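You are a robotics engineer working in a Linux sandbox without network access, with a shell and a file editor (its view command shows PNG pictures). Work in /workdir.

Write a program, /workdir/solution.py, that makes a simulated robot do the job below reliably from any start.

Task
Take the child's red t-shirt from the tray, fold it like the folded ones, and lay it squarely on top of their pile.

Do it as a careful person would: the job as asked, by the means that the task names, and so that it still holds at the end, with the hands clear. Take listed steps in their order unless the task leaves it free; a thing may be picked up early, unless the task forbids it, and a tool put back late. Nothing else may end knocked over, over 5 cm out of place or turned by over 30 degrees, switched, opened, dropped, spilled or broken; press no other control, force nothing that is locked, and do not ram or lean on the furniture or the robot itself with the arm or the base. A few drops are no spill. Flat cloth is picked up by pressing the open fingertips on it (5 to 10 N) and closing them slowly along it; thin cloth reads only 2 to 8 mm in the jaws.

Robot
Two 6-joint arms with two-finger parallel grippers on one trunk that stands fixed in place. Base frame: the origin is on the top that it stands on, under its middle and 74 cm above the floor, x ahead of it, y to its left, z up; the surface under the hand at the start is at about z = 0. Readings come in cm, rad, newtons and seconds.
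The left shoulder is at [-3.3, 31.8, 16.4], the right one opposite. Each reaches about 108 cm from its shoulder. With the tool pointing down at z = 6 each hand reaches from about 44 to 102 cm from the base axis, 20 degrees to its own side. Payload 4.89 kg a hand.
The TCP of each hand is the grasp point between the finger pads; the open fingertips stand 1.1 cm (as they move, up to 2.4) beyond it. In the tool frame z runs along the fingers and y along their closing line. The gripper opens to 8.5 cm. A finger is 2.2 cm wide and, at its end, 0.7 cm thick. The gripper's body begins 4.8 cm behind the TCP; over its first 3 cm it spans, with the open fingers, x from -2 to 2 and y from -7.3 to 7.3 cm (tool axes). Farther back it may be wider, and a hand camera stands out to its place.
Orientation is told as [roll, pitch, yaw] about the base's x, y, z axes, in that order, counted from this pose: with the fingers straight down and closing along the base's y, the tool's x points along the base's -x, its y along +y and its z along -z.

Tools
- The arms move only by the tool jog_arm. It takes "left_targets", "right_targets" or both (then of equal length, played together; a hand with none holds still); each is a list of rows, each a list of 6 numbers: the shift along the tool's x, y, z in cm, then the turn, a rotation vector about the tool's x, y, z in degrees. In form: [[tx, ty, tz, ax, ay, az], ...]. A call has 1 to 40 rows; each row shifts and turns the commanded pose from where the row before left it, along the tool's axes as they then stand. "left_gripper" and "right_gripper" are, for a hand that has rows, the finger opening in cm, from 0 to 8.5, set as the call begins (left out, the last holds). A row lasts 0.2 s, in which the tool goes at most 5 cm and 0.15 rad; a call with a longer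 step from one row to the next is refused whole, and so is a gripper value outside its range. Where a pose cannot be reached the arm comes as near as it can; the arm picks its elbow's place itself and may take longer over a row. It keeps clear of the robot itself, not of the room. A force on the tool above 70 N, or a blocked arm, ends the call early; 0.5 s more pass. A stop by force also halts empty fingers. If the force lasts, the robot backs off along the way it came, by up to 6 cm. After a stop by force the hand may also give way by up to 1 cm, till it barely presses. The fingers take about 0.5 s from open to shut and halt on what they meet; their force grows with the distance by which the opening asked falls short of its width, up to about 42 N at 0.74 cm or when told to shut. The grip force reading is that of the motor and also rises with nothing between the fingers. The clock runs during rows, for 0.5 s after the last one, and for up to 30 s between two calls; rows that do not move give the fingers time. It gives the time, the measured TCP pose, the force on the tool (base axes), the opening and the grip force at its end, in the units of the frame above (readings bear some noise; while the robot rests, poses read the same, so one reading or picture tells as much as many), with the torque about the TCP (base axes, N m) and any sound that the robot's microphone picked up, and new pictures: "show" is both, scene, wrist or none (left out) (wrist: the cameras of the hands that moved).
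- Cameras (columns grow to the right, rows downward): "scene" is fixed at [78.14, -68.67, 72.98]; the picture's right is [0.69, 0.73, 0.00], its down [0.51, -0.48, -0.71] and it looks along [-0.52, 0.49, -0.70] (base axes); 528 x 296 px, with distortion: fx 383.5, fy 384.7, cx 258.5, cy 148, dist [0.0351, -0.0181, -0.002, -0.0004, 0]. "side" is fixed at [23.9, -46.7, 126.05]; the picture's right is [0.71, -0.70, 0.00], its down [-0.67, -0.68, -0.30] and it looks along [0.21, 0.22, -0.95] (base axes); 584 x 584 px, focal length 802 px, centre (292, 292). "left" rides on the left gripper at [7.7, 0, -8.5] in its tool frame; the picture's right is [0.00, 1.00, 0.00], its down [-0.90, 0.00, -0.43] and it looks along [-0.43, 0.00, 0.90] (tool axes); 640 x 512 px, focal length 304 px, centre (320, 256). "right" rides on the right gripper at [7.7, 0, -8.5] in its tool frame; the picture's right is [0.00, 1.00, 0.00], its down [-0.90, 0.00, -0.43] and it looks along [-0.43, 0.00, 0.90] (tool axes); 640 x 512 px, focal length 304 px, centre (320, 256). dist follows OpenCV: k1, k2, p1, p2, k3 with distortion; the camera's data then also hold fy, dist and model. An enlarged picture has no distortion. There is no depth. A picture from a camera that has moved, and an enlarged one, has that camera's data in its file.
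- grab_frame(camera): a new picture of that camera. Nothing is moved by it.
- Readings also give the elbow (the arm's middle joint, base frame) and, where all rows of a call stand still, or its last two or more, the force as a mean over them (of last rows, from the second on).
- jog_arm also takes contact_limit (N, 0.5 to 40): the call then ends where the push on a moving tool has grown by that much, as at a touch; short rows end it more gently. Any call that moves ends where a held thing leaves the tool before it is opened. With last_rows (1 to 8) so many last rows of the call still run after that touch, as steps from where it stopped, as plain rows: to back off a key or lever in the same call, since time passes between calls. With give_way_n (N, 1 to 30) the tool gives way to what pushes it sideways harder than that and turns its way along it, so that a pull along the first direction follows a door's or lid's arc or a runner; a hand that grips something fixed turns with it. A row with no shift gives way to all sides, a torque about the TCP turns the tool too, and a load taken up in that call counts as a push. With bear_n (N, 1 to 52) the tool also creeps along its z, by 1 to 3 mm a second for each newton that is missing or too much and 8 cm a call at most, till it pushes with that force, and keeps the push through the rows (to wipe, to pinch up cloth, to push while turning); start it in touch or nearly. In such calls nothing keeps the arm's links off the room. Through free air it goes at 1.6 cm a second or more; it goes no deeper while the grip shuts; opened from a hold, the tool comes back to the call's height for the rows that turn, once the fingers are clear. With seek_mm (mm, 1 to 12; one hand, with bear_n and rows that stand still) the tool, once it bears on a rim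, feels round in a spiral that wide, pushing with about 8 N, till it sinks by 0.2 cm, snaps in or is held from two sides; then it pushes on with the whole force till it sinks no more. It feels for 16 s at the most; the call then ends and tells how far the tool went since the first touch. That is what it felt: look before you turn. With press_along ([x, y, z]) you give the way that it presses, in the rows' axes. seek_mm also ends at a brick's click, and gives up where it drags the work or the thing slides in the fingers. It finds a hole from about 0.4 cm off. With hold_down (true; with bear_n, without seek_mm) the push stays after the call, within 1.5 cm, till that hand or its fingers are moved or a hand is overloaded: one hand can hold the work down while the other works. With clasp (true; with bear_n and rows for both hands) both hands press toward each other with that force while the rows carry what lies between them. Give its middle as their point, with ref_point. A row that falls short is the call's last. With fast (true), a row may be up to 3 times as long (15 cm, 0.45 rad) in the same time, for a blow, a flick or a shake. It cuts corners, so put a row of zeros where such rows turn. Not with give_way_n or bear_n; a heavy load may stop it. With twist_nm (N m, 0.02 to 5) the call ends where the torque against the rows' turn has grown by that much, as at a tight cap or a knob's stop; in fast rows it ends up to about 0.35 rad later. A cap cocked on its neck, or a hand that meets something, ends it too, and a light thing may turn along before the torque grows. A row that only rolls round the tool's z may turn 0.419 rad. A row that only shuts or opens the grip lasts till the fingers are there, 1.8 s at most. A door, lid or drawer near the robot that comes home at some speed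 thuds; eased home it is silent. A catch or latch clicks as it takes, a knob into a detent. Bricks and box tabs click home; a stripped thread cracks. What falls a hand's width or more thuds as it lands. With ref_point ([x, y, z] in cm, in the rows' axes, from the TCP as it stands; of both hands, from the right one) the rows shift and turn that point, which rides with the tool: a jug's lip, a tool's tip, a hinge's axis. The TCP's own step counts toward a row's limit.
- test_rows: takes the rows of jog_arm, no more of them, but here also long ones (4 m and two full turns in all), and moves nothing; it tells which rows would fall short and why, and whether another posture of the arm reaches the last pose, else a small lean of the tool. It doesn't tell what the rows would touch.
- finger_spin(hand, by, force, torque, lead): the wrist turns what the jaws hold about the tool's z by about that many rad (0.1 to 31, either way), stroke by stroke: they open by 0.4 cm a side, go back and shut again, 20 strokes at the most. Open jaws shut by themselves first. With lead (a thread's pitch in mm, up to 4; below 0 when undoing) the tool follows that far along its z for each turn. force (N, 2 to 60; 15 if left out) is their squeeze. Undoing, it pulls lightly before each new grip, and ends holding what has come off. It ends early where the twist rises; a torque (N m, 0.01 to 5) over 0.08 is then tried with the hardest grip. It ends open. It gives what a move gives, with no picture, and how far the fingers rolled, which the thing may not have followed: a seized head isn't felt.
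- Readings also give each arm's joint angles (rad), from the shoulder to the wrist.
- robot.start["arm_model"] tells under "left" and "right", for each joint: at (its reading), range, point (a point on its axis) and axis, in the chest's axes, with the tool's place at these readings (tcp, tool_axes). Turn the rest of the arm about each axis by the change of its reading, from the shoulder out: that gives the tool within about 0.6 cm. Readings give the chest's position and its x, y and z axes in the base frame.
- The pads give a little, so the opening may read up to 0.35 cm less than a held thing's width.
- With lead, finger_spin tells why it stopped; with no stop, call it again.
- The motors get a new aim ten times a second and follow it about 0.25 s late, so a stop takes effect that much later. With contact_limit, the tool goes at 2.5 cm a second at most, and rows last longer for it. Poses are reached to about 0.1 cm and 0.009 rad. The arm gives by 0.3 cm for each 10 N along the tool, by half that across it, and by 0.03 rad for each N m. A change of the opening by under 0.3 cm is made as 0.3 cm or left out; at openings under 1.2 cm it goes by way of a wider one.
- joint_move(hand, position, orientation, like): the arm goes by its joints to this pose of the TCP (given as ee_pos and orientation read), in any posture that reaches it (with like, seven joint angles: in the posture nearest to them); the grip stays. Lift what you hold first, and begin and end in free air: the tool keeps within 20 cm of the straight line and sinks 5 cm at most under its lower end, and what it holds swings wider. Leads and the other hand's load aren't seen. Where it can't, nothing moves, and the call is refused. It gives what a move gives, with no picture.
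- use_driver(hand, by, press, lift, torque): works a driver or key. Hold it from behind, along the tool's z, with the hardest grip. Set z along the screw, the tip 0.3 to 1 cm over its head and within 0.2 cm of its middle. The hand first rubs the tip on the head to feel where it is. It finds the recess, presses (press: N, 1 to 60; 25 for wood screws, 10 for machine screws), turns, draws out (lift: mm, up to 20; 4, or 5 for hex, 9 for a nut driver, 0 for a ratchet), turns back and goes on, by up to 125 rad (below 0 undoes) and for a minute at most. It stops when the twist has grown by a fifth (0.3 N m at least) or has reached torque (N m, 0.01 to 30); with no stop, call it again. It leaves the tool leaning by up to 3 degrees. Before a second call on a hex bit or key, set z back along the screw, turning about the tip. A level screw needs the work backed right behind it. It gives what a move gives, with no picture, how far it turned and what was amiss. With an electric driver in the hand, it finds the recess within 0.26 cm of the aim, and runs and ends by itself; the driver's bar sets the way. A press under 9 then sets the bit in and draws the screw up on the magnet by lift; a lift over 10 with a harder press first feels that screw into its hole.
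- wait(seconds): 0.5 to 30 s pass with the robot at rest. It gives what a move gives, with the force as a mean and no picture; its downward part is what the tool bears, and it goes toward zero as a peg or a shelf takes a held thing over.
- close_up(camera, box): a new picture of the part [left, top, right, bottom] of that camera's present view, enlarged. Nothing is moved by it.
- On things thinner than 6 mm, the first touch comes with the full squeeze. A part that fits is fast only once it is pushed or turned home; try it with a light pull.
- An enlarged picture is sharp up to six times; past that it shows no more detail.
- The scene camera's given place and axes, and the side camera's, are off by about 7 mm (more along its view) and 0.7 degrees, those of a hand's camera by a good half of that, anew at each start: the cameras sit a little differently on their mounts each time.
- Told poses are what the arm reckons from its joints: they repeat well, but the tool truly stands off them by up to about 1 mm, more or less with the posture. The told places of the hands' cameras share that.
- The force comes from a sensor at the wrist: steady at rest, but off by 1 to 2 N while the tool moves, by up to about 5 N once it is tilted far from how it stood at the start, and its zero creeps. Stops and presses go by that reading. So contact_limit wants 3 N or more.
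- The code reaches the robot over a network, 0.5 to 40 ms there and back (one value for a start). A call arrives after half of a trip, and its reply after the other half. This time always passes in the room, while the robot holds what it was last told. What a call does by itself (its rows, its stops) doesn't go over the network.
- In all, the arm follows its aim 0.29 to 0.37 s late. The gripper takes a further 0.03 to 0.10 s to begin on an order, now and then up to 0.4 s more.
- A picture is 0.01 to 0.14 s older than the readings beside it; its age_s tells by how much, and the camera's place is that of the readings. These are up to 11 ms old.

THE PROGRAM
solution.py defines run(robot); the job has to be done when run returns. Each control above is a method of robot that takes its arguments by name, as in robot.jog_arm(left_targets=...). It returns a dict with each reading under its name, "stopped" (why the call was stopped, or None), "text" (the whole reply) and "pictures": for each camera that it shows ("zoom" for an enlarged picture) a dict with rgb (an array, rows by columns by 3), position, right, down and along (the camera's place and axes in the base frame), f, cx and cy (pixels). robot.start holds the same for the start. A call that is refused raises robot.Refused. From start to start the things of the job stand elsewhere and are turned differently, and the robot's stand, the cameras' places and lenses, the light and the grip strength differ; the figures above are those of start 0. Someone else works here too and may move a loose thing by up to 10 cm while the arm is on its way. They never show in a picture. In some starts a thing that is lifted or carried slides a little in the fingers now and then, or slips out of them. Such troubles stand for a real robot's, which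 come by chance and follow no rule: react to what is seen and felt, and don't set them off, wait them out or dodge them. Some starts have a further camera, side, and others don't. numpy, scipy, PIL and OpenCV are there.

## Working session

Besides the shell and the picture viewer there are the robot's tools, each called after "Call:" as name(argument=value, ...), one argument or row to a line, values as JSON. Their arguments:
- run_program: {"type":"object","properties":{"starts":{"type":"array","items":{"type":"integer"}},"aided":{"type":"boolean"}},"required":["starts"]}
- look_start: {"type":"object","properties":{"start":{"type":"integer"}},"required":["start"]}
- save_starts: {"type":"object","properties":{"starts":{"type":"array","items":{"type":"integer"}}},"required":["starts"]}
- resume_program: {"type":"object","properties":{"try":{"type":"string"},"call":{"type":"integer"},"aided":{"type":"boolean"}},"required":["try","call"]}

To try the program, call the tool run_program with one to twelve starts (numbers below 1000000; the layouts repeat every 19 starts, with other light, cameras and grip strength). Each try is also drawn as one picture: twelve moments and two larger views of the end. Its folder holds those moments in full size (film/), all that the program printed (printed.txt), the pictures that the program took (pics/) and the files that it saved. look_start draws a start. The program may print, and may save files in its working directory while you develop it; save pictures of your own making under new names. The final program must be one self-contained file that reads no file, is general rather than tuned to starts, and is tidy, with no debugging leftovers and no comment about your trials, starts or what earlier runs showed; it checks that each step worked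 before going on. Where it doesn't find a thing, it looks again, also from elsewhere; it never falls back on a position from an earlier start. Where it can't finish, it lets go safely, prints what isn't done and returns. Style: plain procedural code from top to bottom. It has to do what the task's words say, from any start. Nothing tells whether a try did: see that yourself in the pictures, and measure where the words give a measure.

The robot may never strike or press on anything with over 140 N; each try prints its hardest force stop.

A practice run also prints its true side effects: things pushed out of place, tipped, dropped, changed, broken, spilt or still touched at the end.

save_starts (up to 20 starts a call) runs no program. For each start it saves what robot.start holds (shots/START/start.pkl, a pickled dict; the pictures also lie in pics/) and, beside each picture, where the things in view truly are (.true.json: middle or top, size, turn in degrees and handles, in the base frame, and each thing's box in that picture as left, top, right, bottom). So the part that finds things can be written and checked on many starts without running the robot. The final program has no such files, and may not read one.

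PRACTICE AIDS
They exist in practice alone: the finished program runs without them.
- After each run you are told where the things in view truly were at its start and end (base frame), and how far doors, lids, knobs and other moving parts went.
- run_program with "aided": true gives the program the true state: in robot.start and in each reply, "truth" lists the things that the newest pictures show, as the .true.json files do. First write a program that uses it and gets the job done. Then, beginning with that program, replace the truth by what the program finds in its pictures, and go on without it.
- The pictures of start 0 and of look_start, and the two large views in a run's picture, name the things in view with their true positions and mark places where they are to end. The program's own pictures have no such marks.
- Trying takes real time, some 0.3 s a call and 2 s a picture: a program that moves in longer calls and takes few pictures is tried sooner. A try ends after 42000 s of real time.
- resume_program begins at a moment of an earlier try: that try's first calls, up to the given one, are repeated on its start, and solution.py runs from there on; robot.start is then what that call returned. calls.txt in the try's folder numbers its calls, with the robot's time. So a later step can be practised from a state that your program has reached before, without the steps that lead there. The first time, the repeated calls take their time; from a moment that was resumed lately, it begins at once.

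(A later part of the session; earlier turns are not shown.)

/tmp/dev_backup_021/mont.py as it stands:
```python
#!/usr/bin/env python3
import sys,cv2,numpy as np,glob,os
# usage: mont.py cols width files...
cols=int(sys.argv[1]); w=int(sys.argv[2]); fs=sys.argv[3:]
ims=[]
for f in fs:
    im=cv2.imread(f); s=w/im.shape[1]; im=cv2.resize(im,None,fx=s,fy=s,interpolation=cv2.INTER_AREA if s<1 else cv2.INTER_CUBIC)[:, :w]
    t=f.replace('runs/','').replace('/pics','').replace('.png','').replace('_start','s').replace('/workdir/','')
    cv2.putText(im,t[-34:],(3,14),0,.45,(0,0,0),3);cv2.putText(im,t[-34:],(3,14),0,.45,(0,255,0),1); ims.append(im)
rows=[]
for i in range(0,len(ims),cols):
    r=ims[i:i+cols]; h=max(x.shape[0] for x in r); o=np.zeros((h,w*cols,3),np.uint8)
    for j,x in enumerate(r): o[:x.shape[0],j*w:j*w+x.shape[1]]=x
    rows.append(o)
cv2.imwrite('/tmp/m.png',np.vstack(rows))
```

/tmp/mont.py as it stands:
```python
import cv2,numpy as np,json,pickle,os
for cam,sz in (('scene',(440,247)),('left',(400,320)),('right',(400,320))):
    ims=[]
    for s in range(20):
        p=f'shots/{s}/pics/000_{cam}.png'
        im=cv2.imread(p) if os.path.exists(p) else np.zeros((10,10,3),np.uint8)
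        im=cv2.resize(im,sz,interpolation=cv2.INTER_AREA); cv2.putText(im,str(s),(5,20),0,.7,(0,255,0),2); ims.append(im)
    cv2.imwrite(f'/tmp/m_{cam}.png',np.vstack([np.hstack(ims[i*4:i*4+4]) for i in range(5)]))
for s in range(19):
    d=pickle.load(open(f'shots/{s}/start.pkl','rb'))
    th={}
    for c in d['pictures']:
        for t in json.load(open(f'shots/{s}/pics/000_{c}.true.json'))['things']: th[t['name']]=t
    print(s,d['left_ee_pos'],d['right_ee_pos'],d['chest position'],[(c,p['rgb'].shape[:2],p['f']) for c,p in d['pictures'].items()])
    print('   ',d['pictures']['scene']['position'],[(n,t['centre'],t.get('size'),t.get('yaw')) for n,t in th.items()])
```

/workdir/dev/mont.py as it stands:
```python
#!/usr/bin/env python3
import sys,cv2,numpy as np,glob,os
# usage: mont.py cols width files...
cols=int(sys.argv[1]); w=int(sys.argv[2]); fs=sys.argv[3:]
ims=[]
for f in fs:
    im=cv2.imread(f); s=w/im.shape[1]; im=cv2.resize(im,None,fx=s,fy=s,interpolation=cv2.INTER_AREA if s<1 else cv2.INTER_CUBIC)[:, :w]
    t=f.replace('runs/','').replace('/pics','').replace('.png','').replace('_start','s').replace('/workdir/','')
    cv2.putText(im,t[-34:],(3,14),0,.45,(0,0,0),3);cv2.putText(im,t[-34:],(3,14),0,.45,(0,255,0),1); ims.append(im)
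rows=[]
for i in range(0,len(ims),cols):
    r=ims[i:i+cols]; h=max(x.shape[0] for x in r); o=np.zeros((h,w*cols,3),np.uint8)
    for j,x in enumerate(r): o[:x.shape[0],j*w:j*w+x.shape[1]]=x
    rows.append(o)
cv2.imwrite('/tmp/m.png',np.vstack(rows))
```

View /tmp/m.png

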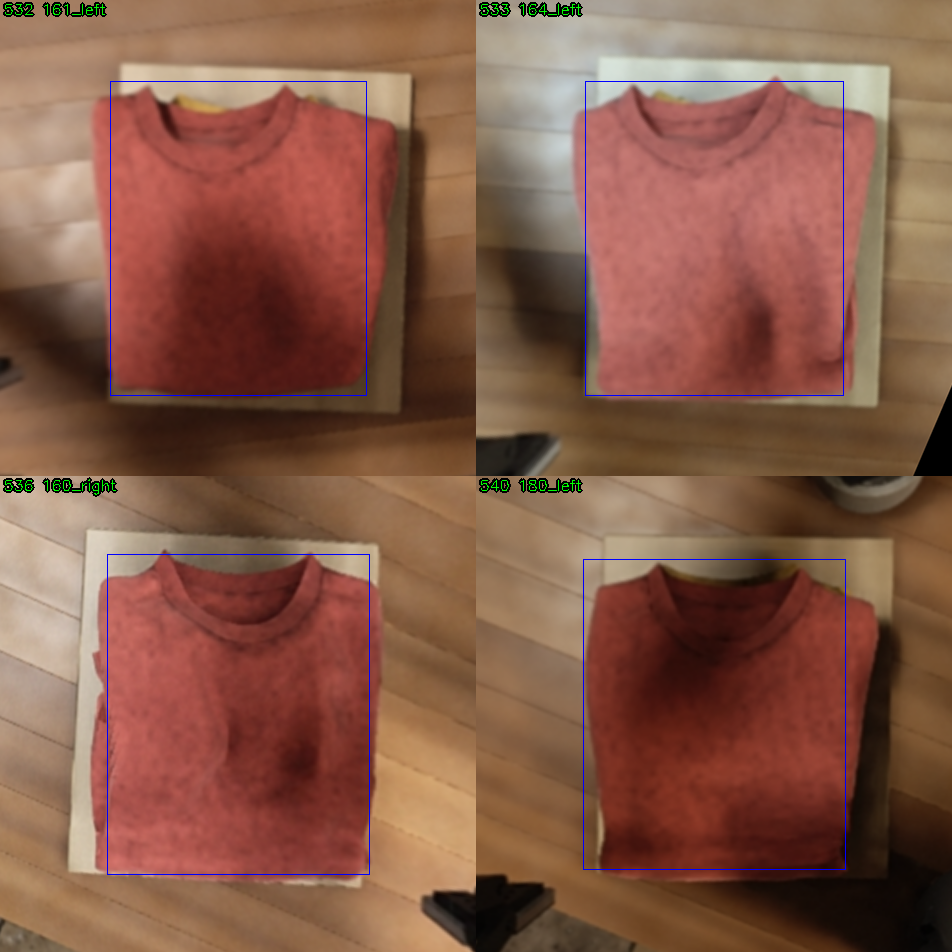

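```bash
cd /workdir; grep neck runs/033_start*/log.txt | cut -c10-260; python dev/mont.py 3 400 runs/033_start*/pics/*zoom*.png; ls runs/033_start*/pics/*zoom*.png
```

```text
start532/log.txt:127.6 1369    neck [34, 18, 11, 18, 35, 41, 54, 100, 97, 61, 38, 38, 37, 32, 30, 27, 24, 25, 30, 35, 34, 28, 28, 30, 26, 26, 32, 39, 37, 30, 31, 39, 42, 35, 28, 28]
start533/log.txt:156.1 1493    neck [26, 17, 16, 18, 28, 37, 48, 96, 82, 49, 31, 32, 37, 35, 29, 25, 29, 28, 32, 40, 38, 25, 26, 30, 31, 26, 30, 43, 34, 28, 37, 46, 41, 41, 35, 39]
start536/log.txt:160.3 1652    neck [8, 16, 32, 38, 44, 45, 77, 88, 56, 36, 37, 40, 35, 29, 30, 24, 24, 29, 31, 31, 27, 28, 29, 30, 26, 27, 35, 42, 34, 31, 39, 45, 42, 37, 34, 39]
start537/log.txt:164.5 1614    neck [24, 24, 19, 12, 32, 69, 73, 76, 122, 78, 41, 40, 71, 73, 50, 33, 21, 31, 38, 34, 36, 39, 35, 26, 26, 36, 43, 44, 40, 35, 36, 37, 33, 26, 26, 36]
start537/log.txt:294.9 2939    neck [35, 24, 16, 25, 51, 44, 53, 114, 96, 53, 45, 50, 53, 54, 94, 74, 40, 47, 104, 124, 55, 29, 21, 22, 28, 37, 43, 41, 44, 33, 28, 38, 36, 35, 35, 46]
start540/log.txt:154.8 1396    neck [327, 162, 50, 27, 34, 43, 65, 117, 94, 53, 37, 40, 43, 35, 30, 32, 28, 29, 37, 35, 33, 33, 32, 31, 27, 28, 34, 38, 39, 34, 35, 41, 44, 37, 31, 33]
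runs/033_start532/pics/071_zoom.png
runs/033_start532/pics/162_zoom.png
runs/033_start533/pics/072_zoom.png
runs/033_start533/pics/165_zoom.png
runs/033_start536/pics/072_zoom.png
runs/033_start536/pics/161_zoom.png
runs/033_start537/pics/072_zoom.png
runs/033_start537/pics/111_zoom.png
runs/033_start540/pics/067_zoom.png
runs/033_start540/pics/181_zoom.png
```

View /tmp/m.png

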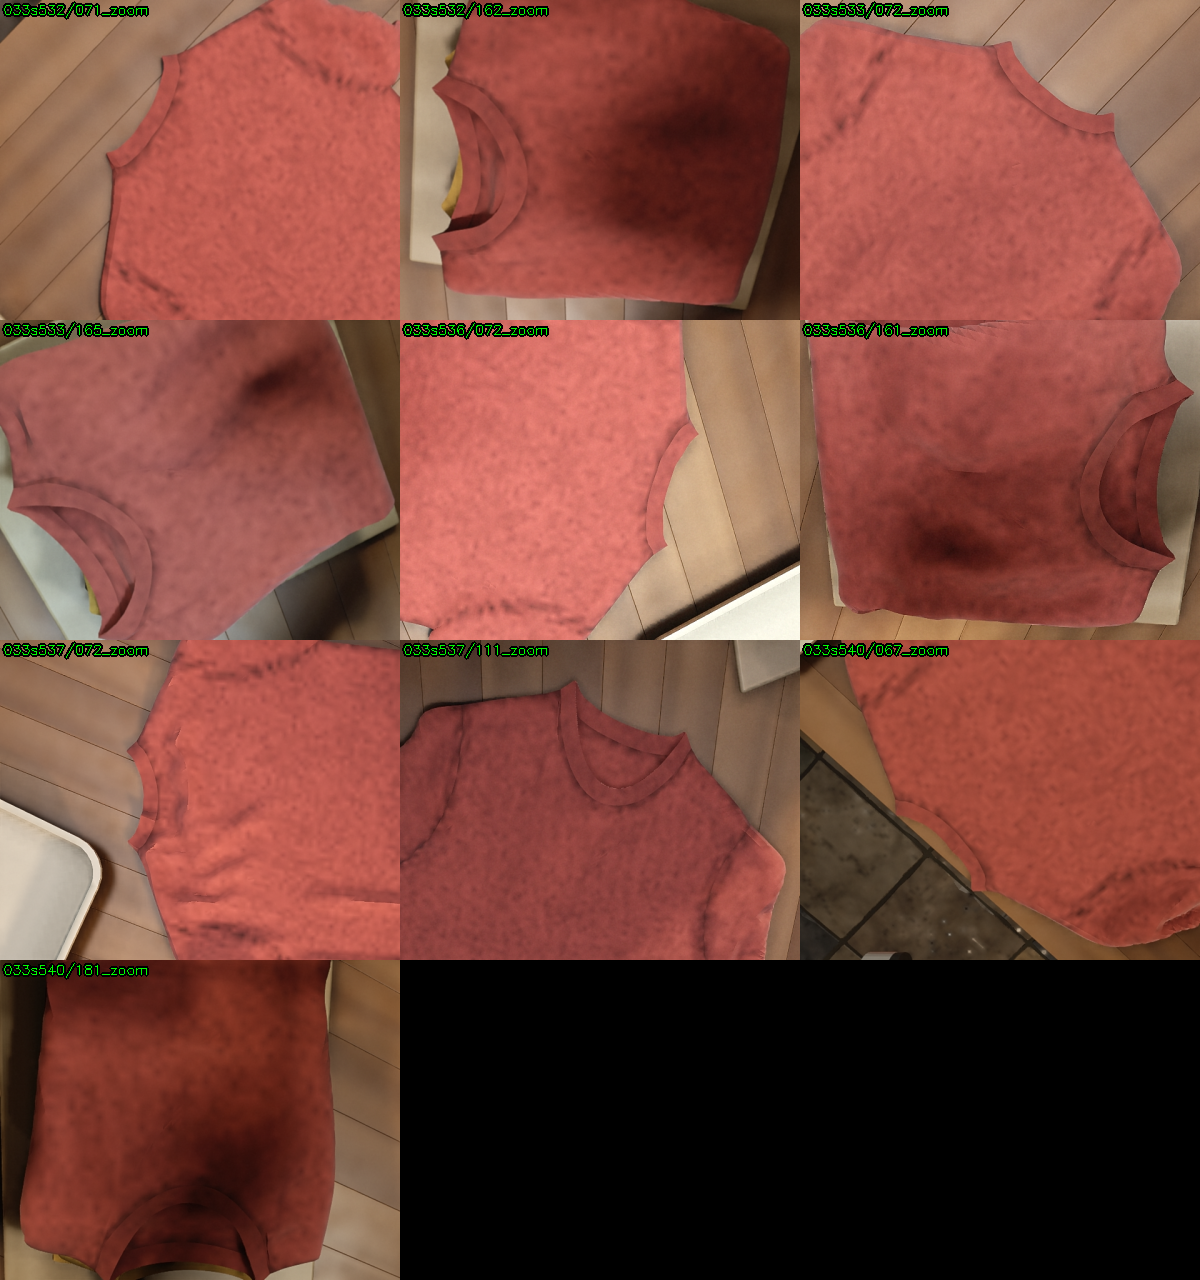

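```bash
cd /workdir; grep -h "neck" runs/0[12]*/log.txt | cut -c20-200; cat dev/t/t6.py; cat dev/data.py
```

```text
 t-shirt', 'centre': [42.9, 0.0, 0.8], 'corners': [[20.4, -8.5, 1.3], [62.0, -9.2, 1.2], [60.5, 8.3, 1.0], [21.2, 9.3, 0.2]], 'top_z': 3.8, 'own_corners': [[21.3, -3.1, 1.8], [22.8,
 t-shirt', 'centre': [51.6, -0.5, 1.5], 'corners': [[42.5, -9.8, 1.6], [61.9, -9.2, 1.2], [60.3, 8.3, 1.1], [43.6, 9.8, 1.3]], 'top_z': 5.7, 'own_corners': [[49.5, -3.9, 4.1], [59.7
 t-shirt', 'centre': [50.7, 35.2, 6.8], 'corners': [[38.4, 30.2, 5.0], [59.4, 25.9, 6.5], [58.4, 43.6, 5.4], [41.6, 41.8, 4.5]], 'top_z': 9.9, 'own_corners': [[44.4, 26.6, 5.1], [41
 t-shirt', 'centre': [42.6, -0.2, 0.8], 'corners': [[19.8, -8.1, 0.2], [62.1, -9.3, 0.4], [60.3, 8.4, 1.4], [21.3, 8.7, 0.7]], 'top_z': 3.1, 'own_corners': [[20.9, -4.0, 2.2], [22.8
 t-shirt', 'centre': [50.3, 0.2, 1.5], 'corners': [[41.0, -8.7, 1.8], [60.9, -9.5, 1.1], [63.7, 5.6, 0.6], [43.0, 9.9, 1.3]], 'top_z': 5.8, 'own_corners': [[49.7, 5.7, 5.8], [63.1, 
 t-shirt', 'centre': [52.1, 35.6, 7.0], 'corners': [[40.4, 29.2, 5.9], [59.3, 25.4, 7.7], [62.2, 40.8, 5.5], [40.4, 42.8, 5.7]], 'top_z': 9.9, 'own_corners': [[57.8, 41.9, 5.1], [41
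 t-shirt', 'centre': [42.8, -0.2, 0.7], 'corners': [[20.5, 6.3, 1.2], [20.4, -8.6, 0.9], [62.1, -9.8, 0.8], [60.2, 9.8, 1.6]], 'top_z': 3.7, 'own_corners': [[21.6, -4.3, 2.0], [23.8
 t-shirt', 'centre': [50.6, -0.3, 1.3], 'corners': [[42.3, 10.1, 3.2], [41.5, -10.2, 2.0], [60.5, -9.6, 0.6], [62.4, 6.8, 0.9]], 'top_z': 4.3, 'own_corners': [[58.8, -6.3, 0.7], [59
 t-shirt', 'centre': [48.5, 34.6, 6.9], 'corners': [[38.9, 42.2, 5.2], [38.6, 25.3, 2.1], [59.9, 32.1, 7.0], [55.2, 44.7, 6.0]], 'top_z': 10.4, 'own_corners': [[39.1, 29.5, 3.7], [3
 t-shirt', 'centre': [42.5, 0.7, 0.8], 'corners': [[20.4, 8.0, 1.3], [19.7, -7.9, 0.2], [62.1, -7.0, 0.4], [61.8, 8.6, 0.4]], 'top_z': 4.9, 'own_corners': [[20.2, -4.1, 1.7], [22.7,
 t-shirt', 'centre': [51.3, 0.3, 1.3], 'corners': [[42.2, -8.3, 1.8], [62.7, -9.5, 1.3], [63.2, 7.5, 2.3], [42.7, 9.5, 2.1]], 'top_z': 4.1, 'own_corners': [[64.6, -5.0, 0.2], [63.1,
 t-shirt', 'centre': [50.2, 34.8, 7.0], 'corners': [[38.3, 40.1, 2.9], [40.4, 26.7, 6.1], [60.2, 27.5, 6.8], [56.5, 41.8, 6.5]], 'top_z': 9.8, 'own_corners': [[39.9, 27.3, 5.4], [41
 t-shirt', 'centre': [42.6, 0.4, 0.8], 'corners': [[20.6, -6.7, 0.6], [62.0, -8.8, 0.7], [61.3, 7.6, 0.4], [20.5, 8.3, 0.5]], 'top_z': 3.7, 'own_corners': [[21.1, -3.6, 3.1], [22.3,
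 t-shirt', 'centre': [51.2, -0.1, 1.3], 'corners': [[41.9, -8.9, 1.6], [63.4, -10.1, 0.4], [63.5, 8.4, 0.9], [42.6, 10.2, 1.3]], 'top_z': 4.1, 'own_corners': [[64.4, -4.7, 0.2], [64
 t-shirt', 'centre': [48.8, 34.3, 6.8], 'corners': [[38.6, 27.0, 2.5], [56.4, 25.5, 8.5], [57.6, 43.0, 7.4], [40.6, 44.1, 4.0]], 'top_z': 10.4, 'own_corners': [[40.8, 25.6, 2.8], [4
 t-shirt', 'centre': [43.0, 0.2, 0.8], 'corners': [[20.3, 7.3, 0.4], [21.0, -8.7, 1.1], [64.2, -6.7, 0.2], [60.6, 8.7, 1.4]], 'top_z': 4.0, 'own_corners': [[21.0, -3.0, 1.4], [22.7,
 t-shirt', 'centre': [51.6, 0.6, 1.6], 'corners': [[43.0, 8.9, 1.3], [43.2, -8.2, 1.5], [64.1, -6.6, 0.2], [60.5, 8.6, 1.3]], 'top_z': 6.0, 'own_corners': [[46.2, 1.9, 5.0], [60.8, 
 t-shirt', 'centre': [48.7, 34.5, 6.7], 'corners': [[37.8, 41.8, 1.9], [42.9, 24.1, 4.2], [58.1, 26.0, 6.8], [55.0, 43.3, 5.7]], 'top_z': 9.8, 'own_corners': [[42.9, 25.8, 5.0], [41
 t-shirt', 'centre': [43.2, -2.7, 0.8], 'corners': [[21.3, 5.9, 0.2], [20.9, -11.0, 1.0], [62.6, -11.3, 0.3], [61.6, 4.7, 1.1]], 'top_z': 3.5, 'own_corners': [[21.5, -5.5, 1.3], [22
 t-shirt', 'centre': [32.4, -2.1, 1.8], 'corners': [[22.6, -11.2, 0.6], [41.0, -12.0, 1.5], [41.5, 6.1, 1.8], [23.4, 6.2, 0.2]], 'top_z': 6.5, 'own_corners': [[23.6, -5.0, 1.5], [24
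 t-shirt', 'centre': [52.5, 36.1, 6.5], 'corners': [[43.1, 24.3, 4.3], [60.0, 25.7, 6.4], [61.8, 43.2, 6.3], [43.9, 43.6, 7.9]], 'top_z': 10.5, 'own_corners': [[43.3, 30.8, 6.5], [4
 t-shirt', 'centre': [42.0, -1.0, 0.9], 'corners': [[18.8, 4.6, 0.6], [21.0, -9.9, 1.3], [61.9, -7.9, 0.1], [60.2, 7.8, 1.1]], 'top_z': 4.0, 'own_corners': [[21.4, -4.0, 1.7], [23.2
 t-shirt', 'centre': [29.3, -1.4, 1.6], 'corners': [[17.5, 7.1, 1.3], [17.5, -9.3, 1.7], [38.6, -10.0, 0.7], [38.6, 7.7, 2.2]], 'top_z': 3.9, 'own_corners': [[22.4, -4.1, 1.8], [24.
 t-shirt', 'centre': [51.6, 34.2, 6.5], 'corners': [[39.2, 39.3, 7.3], [45.0, 22.8, 4.2], [63.1, 29.4, 7.8], [58.0, 44.5, 6.0]], 'top_z': 9.3, 'own_corners': [[44.8, 28.5, 7.2], [44
 t-shirt', 'centre': [42.9, -2.8, 0.9], 'corners': [[20.3, 4.2, 0.4], [21.3, -10.9, 0.5], [63.0, -9.7, 0.6], [63.9, 2.4, 0.2]], 'top_z': 4.3, 'own_corners': [[21.2, -6.4, 0.7], [23.
 t-shirt', 'centre': [29.7, -3.4, 1.5], 'corners': [[18.1, 4.1, 1.3], [17.5, -11.3, 1.0], [39.0, -12.1, 1.7], [39.1, 6.0, 0.9]], 'top_z': 4.3, 'own_corners': [[22.4, -5.8, 0.7], [24
 t-shirt', 'centre': [51.0, 34.8, 4.2], 'corners': [[39.5, 40.1, 2.5], [41.2, 28.1, 1.3], [60.1, 27.3, 6.8], [59.3, 44.3, 6.0]], 'top_z': 8.7, 'own_corners': [[44.6, 30.6, 1.4], [45
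 t-shirt', 'centre': [42.2, -2.4, 0.8], 'corners': [[19.9, 5.9, 1.0], [20.0, -10.7, 0.2], [62.0, -10.3, 0.4], [63.3, 1.7, 0.2]], 'top_z': 4.3, 'own_corners': [[20.7, -5.3, 0.7], [22
 t-shirt', 'centre': [50.3, -2.8, 1.5], 'corners': [[41.9, -10.4, 1.4], [62.2, -11.0, 1.3], [61.0, 3.6, 2.3], [41.9, 5.8, 2.4]], 'top_z': 4.7, 'own_corners': [[61.8, -6.4, 0.2], [58
 t-shirt', 'centre': [58.6, 35.6, 5.9], 'corners': [[47.0, 42.4, 6.3], [48.0, 28.7, 6.4], [66.4, 27.1, 4.5], [66.5, 44.0, 3.1]], 'top_z': 8.5, 'own_corners': [[48.0, 31.5, 5.4], [51
 t-shirt', 'centre': [42.7, -2.5, 0.8], 'corners': [[20.2, 5.3, 1.3], [20.2, -11.6, 0.6], [62.8, -10.0, 0.5], [61.9, 4.4, 0.7]], 'top_z': 4.7, 'own_corners': [[20.6, -6.3, 1.3], [22
 t-shirt', 'centre': [51.1, -2.2, 1.6], 'corners': [[43.6, 6.6, 3.9], [43.2, -10.5, 2.2], [64.4, -9.1, 1.2], [62.8, 3.8, 1.1]], 'top_z': 5.1, 'own_corners': [[64.5, -4.1, 0.2], [57.
 t-shirt', 'centre': [59.0, 34.4, 6.1], 'corners': [[46.5, 29.5, 7.1], [66.3, 25.5, 6.1], [66.7, 43.0, 3.2], [49.1, 41.9, 5.6]], 'top_z': 9.2, 'own_corners': [[48.5, 32.6, 5.4], [52
 t-shirt', 'centre': [43.0, -2.1, 0.9], 'corners': [[20.4, 3.8, 0.2], [21.1, -11.1, 0.3], [62.3, -9.5, 1.1], [60.2, 7.3, 0.6]], 'top_z': 3.8, 'own_corners': [[21.6, -6.8, 1.5], [23.
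 t-shirt', 'centre': [32.5, -3.0, 2.1], 'corners': [[22.3, 4.2, 0.2], [22.9, -11.2, 0.4], [41.4, -12.0, 2.0], [39.0, 6.0, 2.9]], 'top_z': 6.3, 'own_corners': [[23.6, -6.8, 1.3], [25
 t-shirt', 'centre': [54.3, 35.2, 7.1], 'corners': [[43.9, 43.1, 5.8], [43.4, 24.8, 5.5], [62.5, 28.2, 5.9], [60.0, 43.9, 6.0]], 'top_z': 11.3, 'own_corners': [[44.1, 31.2, 5.5], [4
[31, 23, 17, 39, 86, 84, 96, 144, 75, 44, 69, 115, 56, 29, 21, 19, 29, 52, 83, 94, 49, 21, 18, 14, 13, 25, 36, 40, 42, 29, 30, 33, 34, 44, 46, 32]
[26, 53, 57, 56, 54, 96, 94, 61, 56, 46, 41, 35, 36, 42, 39, 31, 25, 28, 39, 34, 26, 25, 29, 32, 25, 28, 41, 44, 28, 41, 47, 36, 36, 24, 27, 42]
[41, 23, 12, 13, 23, 32, 42, 66, 110, 81, 47, 39, 44, 40, 36, 32, 24, 25, 28, 34, 36, 30, 27, 30, 30, 26, 29, 37, 39, 31, 30, 38, 43, 38, 30, 29]
[35, 17, 11, 60, 60, 51, 48, 79, 96, 66, 43, 40, 43, 43, 32, 28, 26, 22, 25, 31, 30, 30, 31, 31, 30, 27, 32, 38, 42, 39, 34, 40, 46, 46, 42, 38]
[35, 53, 99, 69, 40, 38, 88, 120, 87, 50, 29, 35, 46, 48, 38, 33, 37, 29, 41, 51, 39, 34, 37, 39, 32, 30, 44, 47, 39, 37, 45, 50, 41, 39, 28, 34]
[38, 32, 39, 52, 39, 41, 50, 103, 101, 49, 35, 37, 40, 34, 28, 26, 30, 27, 33, 43, 42, 28, 27, 34, 36, 32, 26, 39, 39, 27, 29, 40, 36, 33, 34, 32]
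[21, 42, 81, 80, 44, 34, 66, 109, 83, 43, 35, 38, 38, 31, 29, 26, 26, 30, 40, 44, 35, 31, 32, 31, 26, 23, 38, 48, 39, 39, 38, 35, 31, 33, 37, 56]
[40, 32, 32, 35, 31, 31, 65, 86, 62, 38, 26, 33, 32, 30, 25, 25, 24, 29, 34, 32, 23, 24, 29, 32, 25, 25, 37, 37, 29, 31, 37, 36, 31, 30, 30, 45]
[46, 26, 11, 22, 32, 37, 45, 94, 93, 54, 36, 38, 38, 32, 28, 28, 25, 24, 32, 34, 31, 30, 31, 31, 26, 25, 32, 37, 38, 34, 34, 40, 44, 39, 30, 30]
[38, 17, 14, 28, 39, 33, 56, 80, 70, 40, 27, 29, 30, 30, 30, 25, 26, 26, 30, 33, 30, 26, 29, 30, 24, 24, 32, 38, 30, 27, 34, 42, 36, 31, 28, 37]
[29, 20, 14, 15, 27, 36, 42, 60, 111, 86, 47, 34, 37, 38, 33, 29, 25, 21, 24, 29, 30, 29, 30, 30, 28, 23, 28, 34, 35, 34, 31, 35, 44, 46, 41, 37]
[19, 33, 29, 38, 34, 34, 50, 101, 91, 56, 36, 37, 40, 36, 32, 25, 24, 25, 31, 42, 38, 27, 28, 34, 32, 26, 30, 44, 35, 27, 35, 42, 38, 35, 33, 34]
[16, 12, 15, 26, 51, 34, 28, 45, 115, 97, 68, 51, 41, 34, 30, 28, 39, 40, 44, 53, 40, 32, 39, 40, 35, 30, 26, 32, 44, 58, 55, 45, 42, 35, 40, 55]
[24, 15, 17, 22, 30, 39, 63, 77, 54, 32, 29, 33, 33, 30, 28, 27, 26, 30, 33, 33, 29, 29, 31, 26, 24, 28, 35, 30, 24, 28, 35, 38, 35, 28, 25, 34]
[6, 11, 29, 43, 42, 43, 79, 101, 85, 47, 32, 39, 39, 36, 31, 24, 25, 28, 37, 41, 35, 32, 33, 32, 29, 30, 44, 46, 33, 31, 41, 46, 39, 38, 36, 40]
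[32, 19, 14, 59, 49, 35, 37, 92, 102, 64, 34, 28, 34, 34, 34, 30, 29, 27, 28, 37, 40, 32, 29, 31, 31, 26, 28, 39, 40, 29, 29, 37, 39, 32, 31, 32]
[14, 18, 28, 64, 84, 63, 69, 104, 71, 49, 40, 33, 32, 29, 24, 12, 21, 29, 29, 39, 28, 27, 35, 37, 30, 26, 35, 56, 62, 53, 41, 28, 28, 26, 31, 40]
[31, 17, 17, 30, 30, 32, 52, 104, 98, 54, 33, 36, 37, 35, 32, 29, 32, 29, 40, 50, 41, 29, 32, 43, 39, 26, 36, 52, 42, 34, 44, 49, 41, 37, 32, 43]
import os
from t7 import *
SH=np.array([(2.4,16),(-25.5,16),(-25,20),(-31,22),(-37.5,15),(-41.6,6)]); SH=np.r_[SH,(SH*[1,-1])[::-1]]
SL=np.array([(1,23),(-10,16),(-30,15)]); SL=np.r_[SL,(SL*[1,-1])[::-1]]
def site(r): s=r[1]; return f"{s['kind']} {s['side']*s['order']} {s['middle']} {np.degrees(S.heading(s['along'])):.0f}"
def draw(lay,sites):
    im=np.full((330,330,3),255,'u1'); c=S.world['table']['middle']*[1,.4]
    px=lambda P:(165-2.1*(np.array(P)-c)[...,::-1]).astype('i4')
    box=lambda b,m=0:S.from_frame(b,np.array([(1,1),(1,-1),(-1,-1),(-1,1)])*(b['size']/2+m))
    for P,col in[(box(S.world['table']),(0,0,0)),(box(S.world['tray']),(128,128,128)),(box(S.world['pile']),(0,180,220)),(box(S.world['pile'],2.6),(0,180,220))]+sites: cv2.polylines(im,[px(P)],True,col,1,cv2.LINE_AA)
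    for p,r in(((6,42),7.6),((6,-42),7.6),((0,0),5.4)): cv2.circle(im,tuple(map(int,px(p))),int(r*2.1),(0,0,0))
    cv2.imwrite(f'/tmp/site{lay:02}.png',label(im,lay))
for lay in map(int,sys.argv[1:]):
    if not os.path.exists(f'/workdir/shots/{lay}/start.pkl'): print('no',lay); continue
    m=setup(lay); t0=time.time(); P=[]
    t=truth(lay)['wash tray']; F=S.frame(t['centre'][:2],S.direction(np.radians(t['yaw']-97)))
    r,x=q(S.plan_pass,'sleeves',S.from_frame(F,[(-6,8),(6.6,-6.9)]),42,1); o=[lay,r and site(r)]
    if r and r[1]['kind']=='relay': r,x=q(S.plan_pass,'sleeves',S.from_frame(r[1],[(0,21),(0,-21)])[::r[1]['side']],42,1); o+=[r and site(r)]
    if r:
        P+=[(S.from_frame(r[1],SL),(255,128,0))]
        t1=time.time(); r,x=q(S.plan_pass,'hem',S.from_frame(r[1],[(-28,-13.5),(-28,13.5)]),28,1); o+=[r and site(r),r and q(S.folding_cost,r[1])[1][14:],round(time.time()-t1)]
    if r: P+=[(S.from_frame(r[1],SH),(0,0,255))]
    print(*o,sep=' | ',flush=True); draw(lay,P)
import sys,pickle,glob,json,numpy as np,cv2
sys.path[:0]=['/workdir','/workdir/dev']
import solution as S
def views(lay):
    vs=pickle.load(open(glob.glob(f'/workdir/runs/01[45]_start{380+lay}/views.pkl')[0],'rb'))
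    for v in vs:
        for k in('hue','warmth','light'): v[k]=v[k].astype('f4')
        v['lens']=(S.FOCAL,S.PICTURE_MIDDLE)
        v['red']=v['hue']; v['yellow']=-v['hue']*np.exp(v['light'])/160
        im=rgb(v).astype('f4'); v['brown']=im[...,2]-im[...,0]
    return vs
def truth(lay):
    o={}
    for f in glob.glob(f'/workdir/shots/{lay}/pics/*.true.json')+glob.glob(f'/workdir/runs/005_start{lay}/pics/*.true.json'):
        for t in json.load(open(f))['things']:
            n=t['name']+(' low' if t['name']=='folded t-shirt' and t['centre'][2]<3 else ''); o[n]=t
    return o
def rgb(v):
    h,w,l=v['hue'],v['warmth'],v['light']; g=l-h/3; r=l+h/6+w/2; b=l+h/6-w/2
    return np.clip(np.exp(np.dstack([b,g,r]))-4,0,255).astype('u1')
def ortho(v,P,z=0):
    return cv2.remap(rgb(v),S.to_pixels(v['eye'],v['axes'],S.raised(P,z)).astype('f4'),None,cv2.INTER_CUBIC)
def patch(c,ang,half,sc):
    t=half-np.arange(int(2*half*sc))/sc; e=S.direction(ang); return c+t[:,None,None]*e+t[None,:,None]*S.leftward(e)
def sheet(ims,cols):
    ims=list(ims)
    while len(ims)%cols: ims.append(0*ims[0])
    cv2.imwrite('/tmp/m.png',np.vstack([np.hstack(ims[i:i+cols]) for i in range(0,len(ims),cols)]))
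def label(im,s): cv2.putText(im,str(s),(3,14),0,.5,(0,0,0),3); cv2.putText(im,str(s),(3,14),0,.5,(0,255,0),1); return im
```

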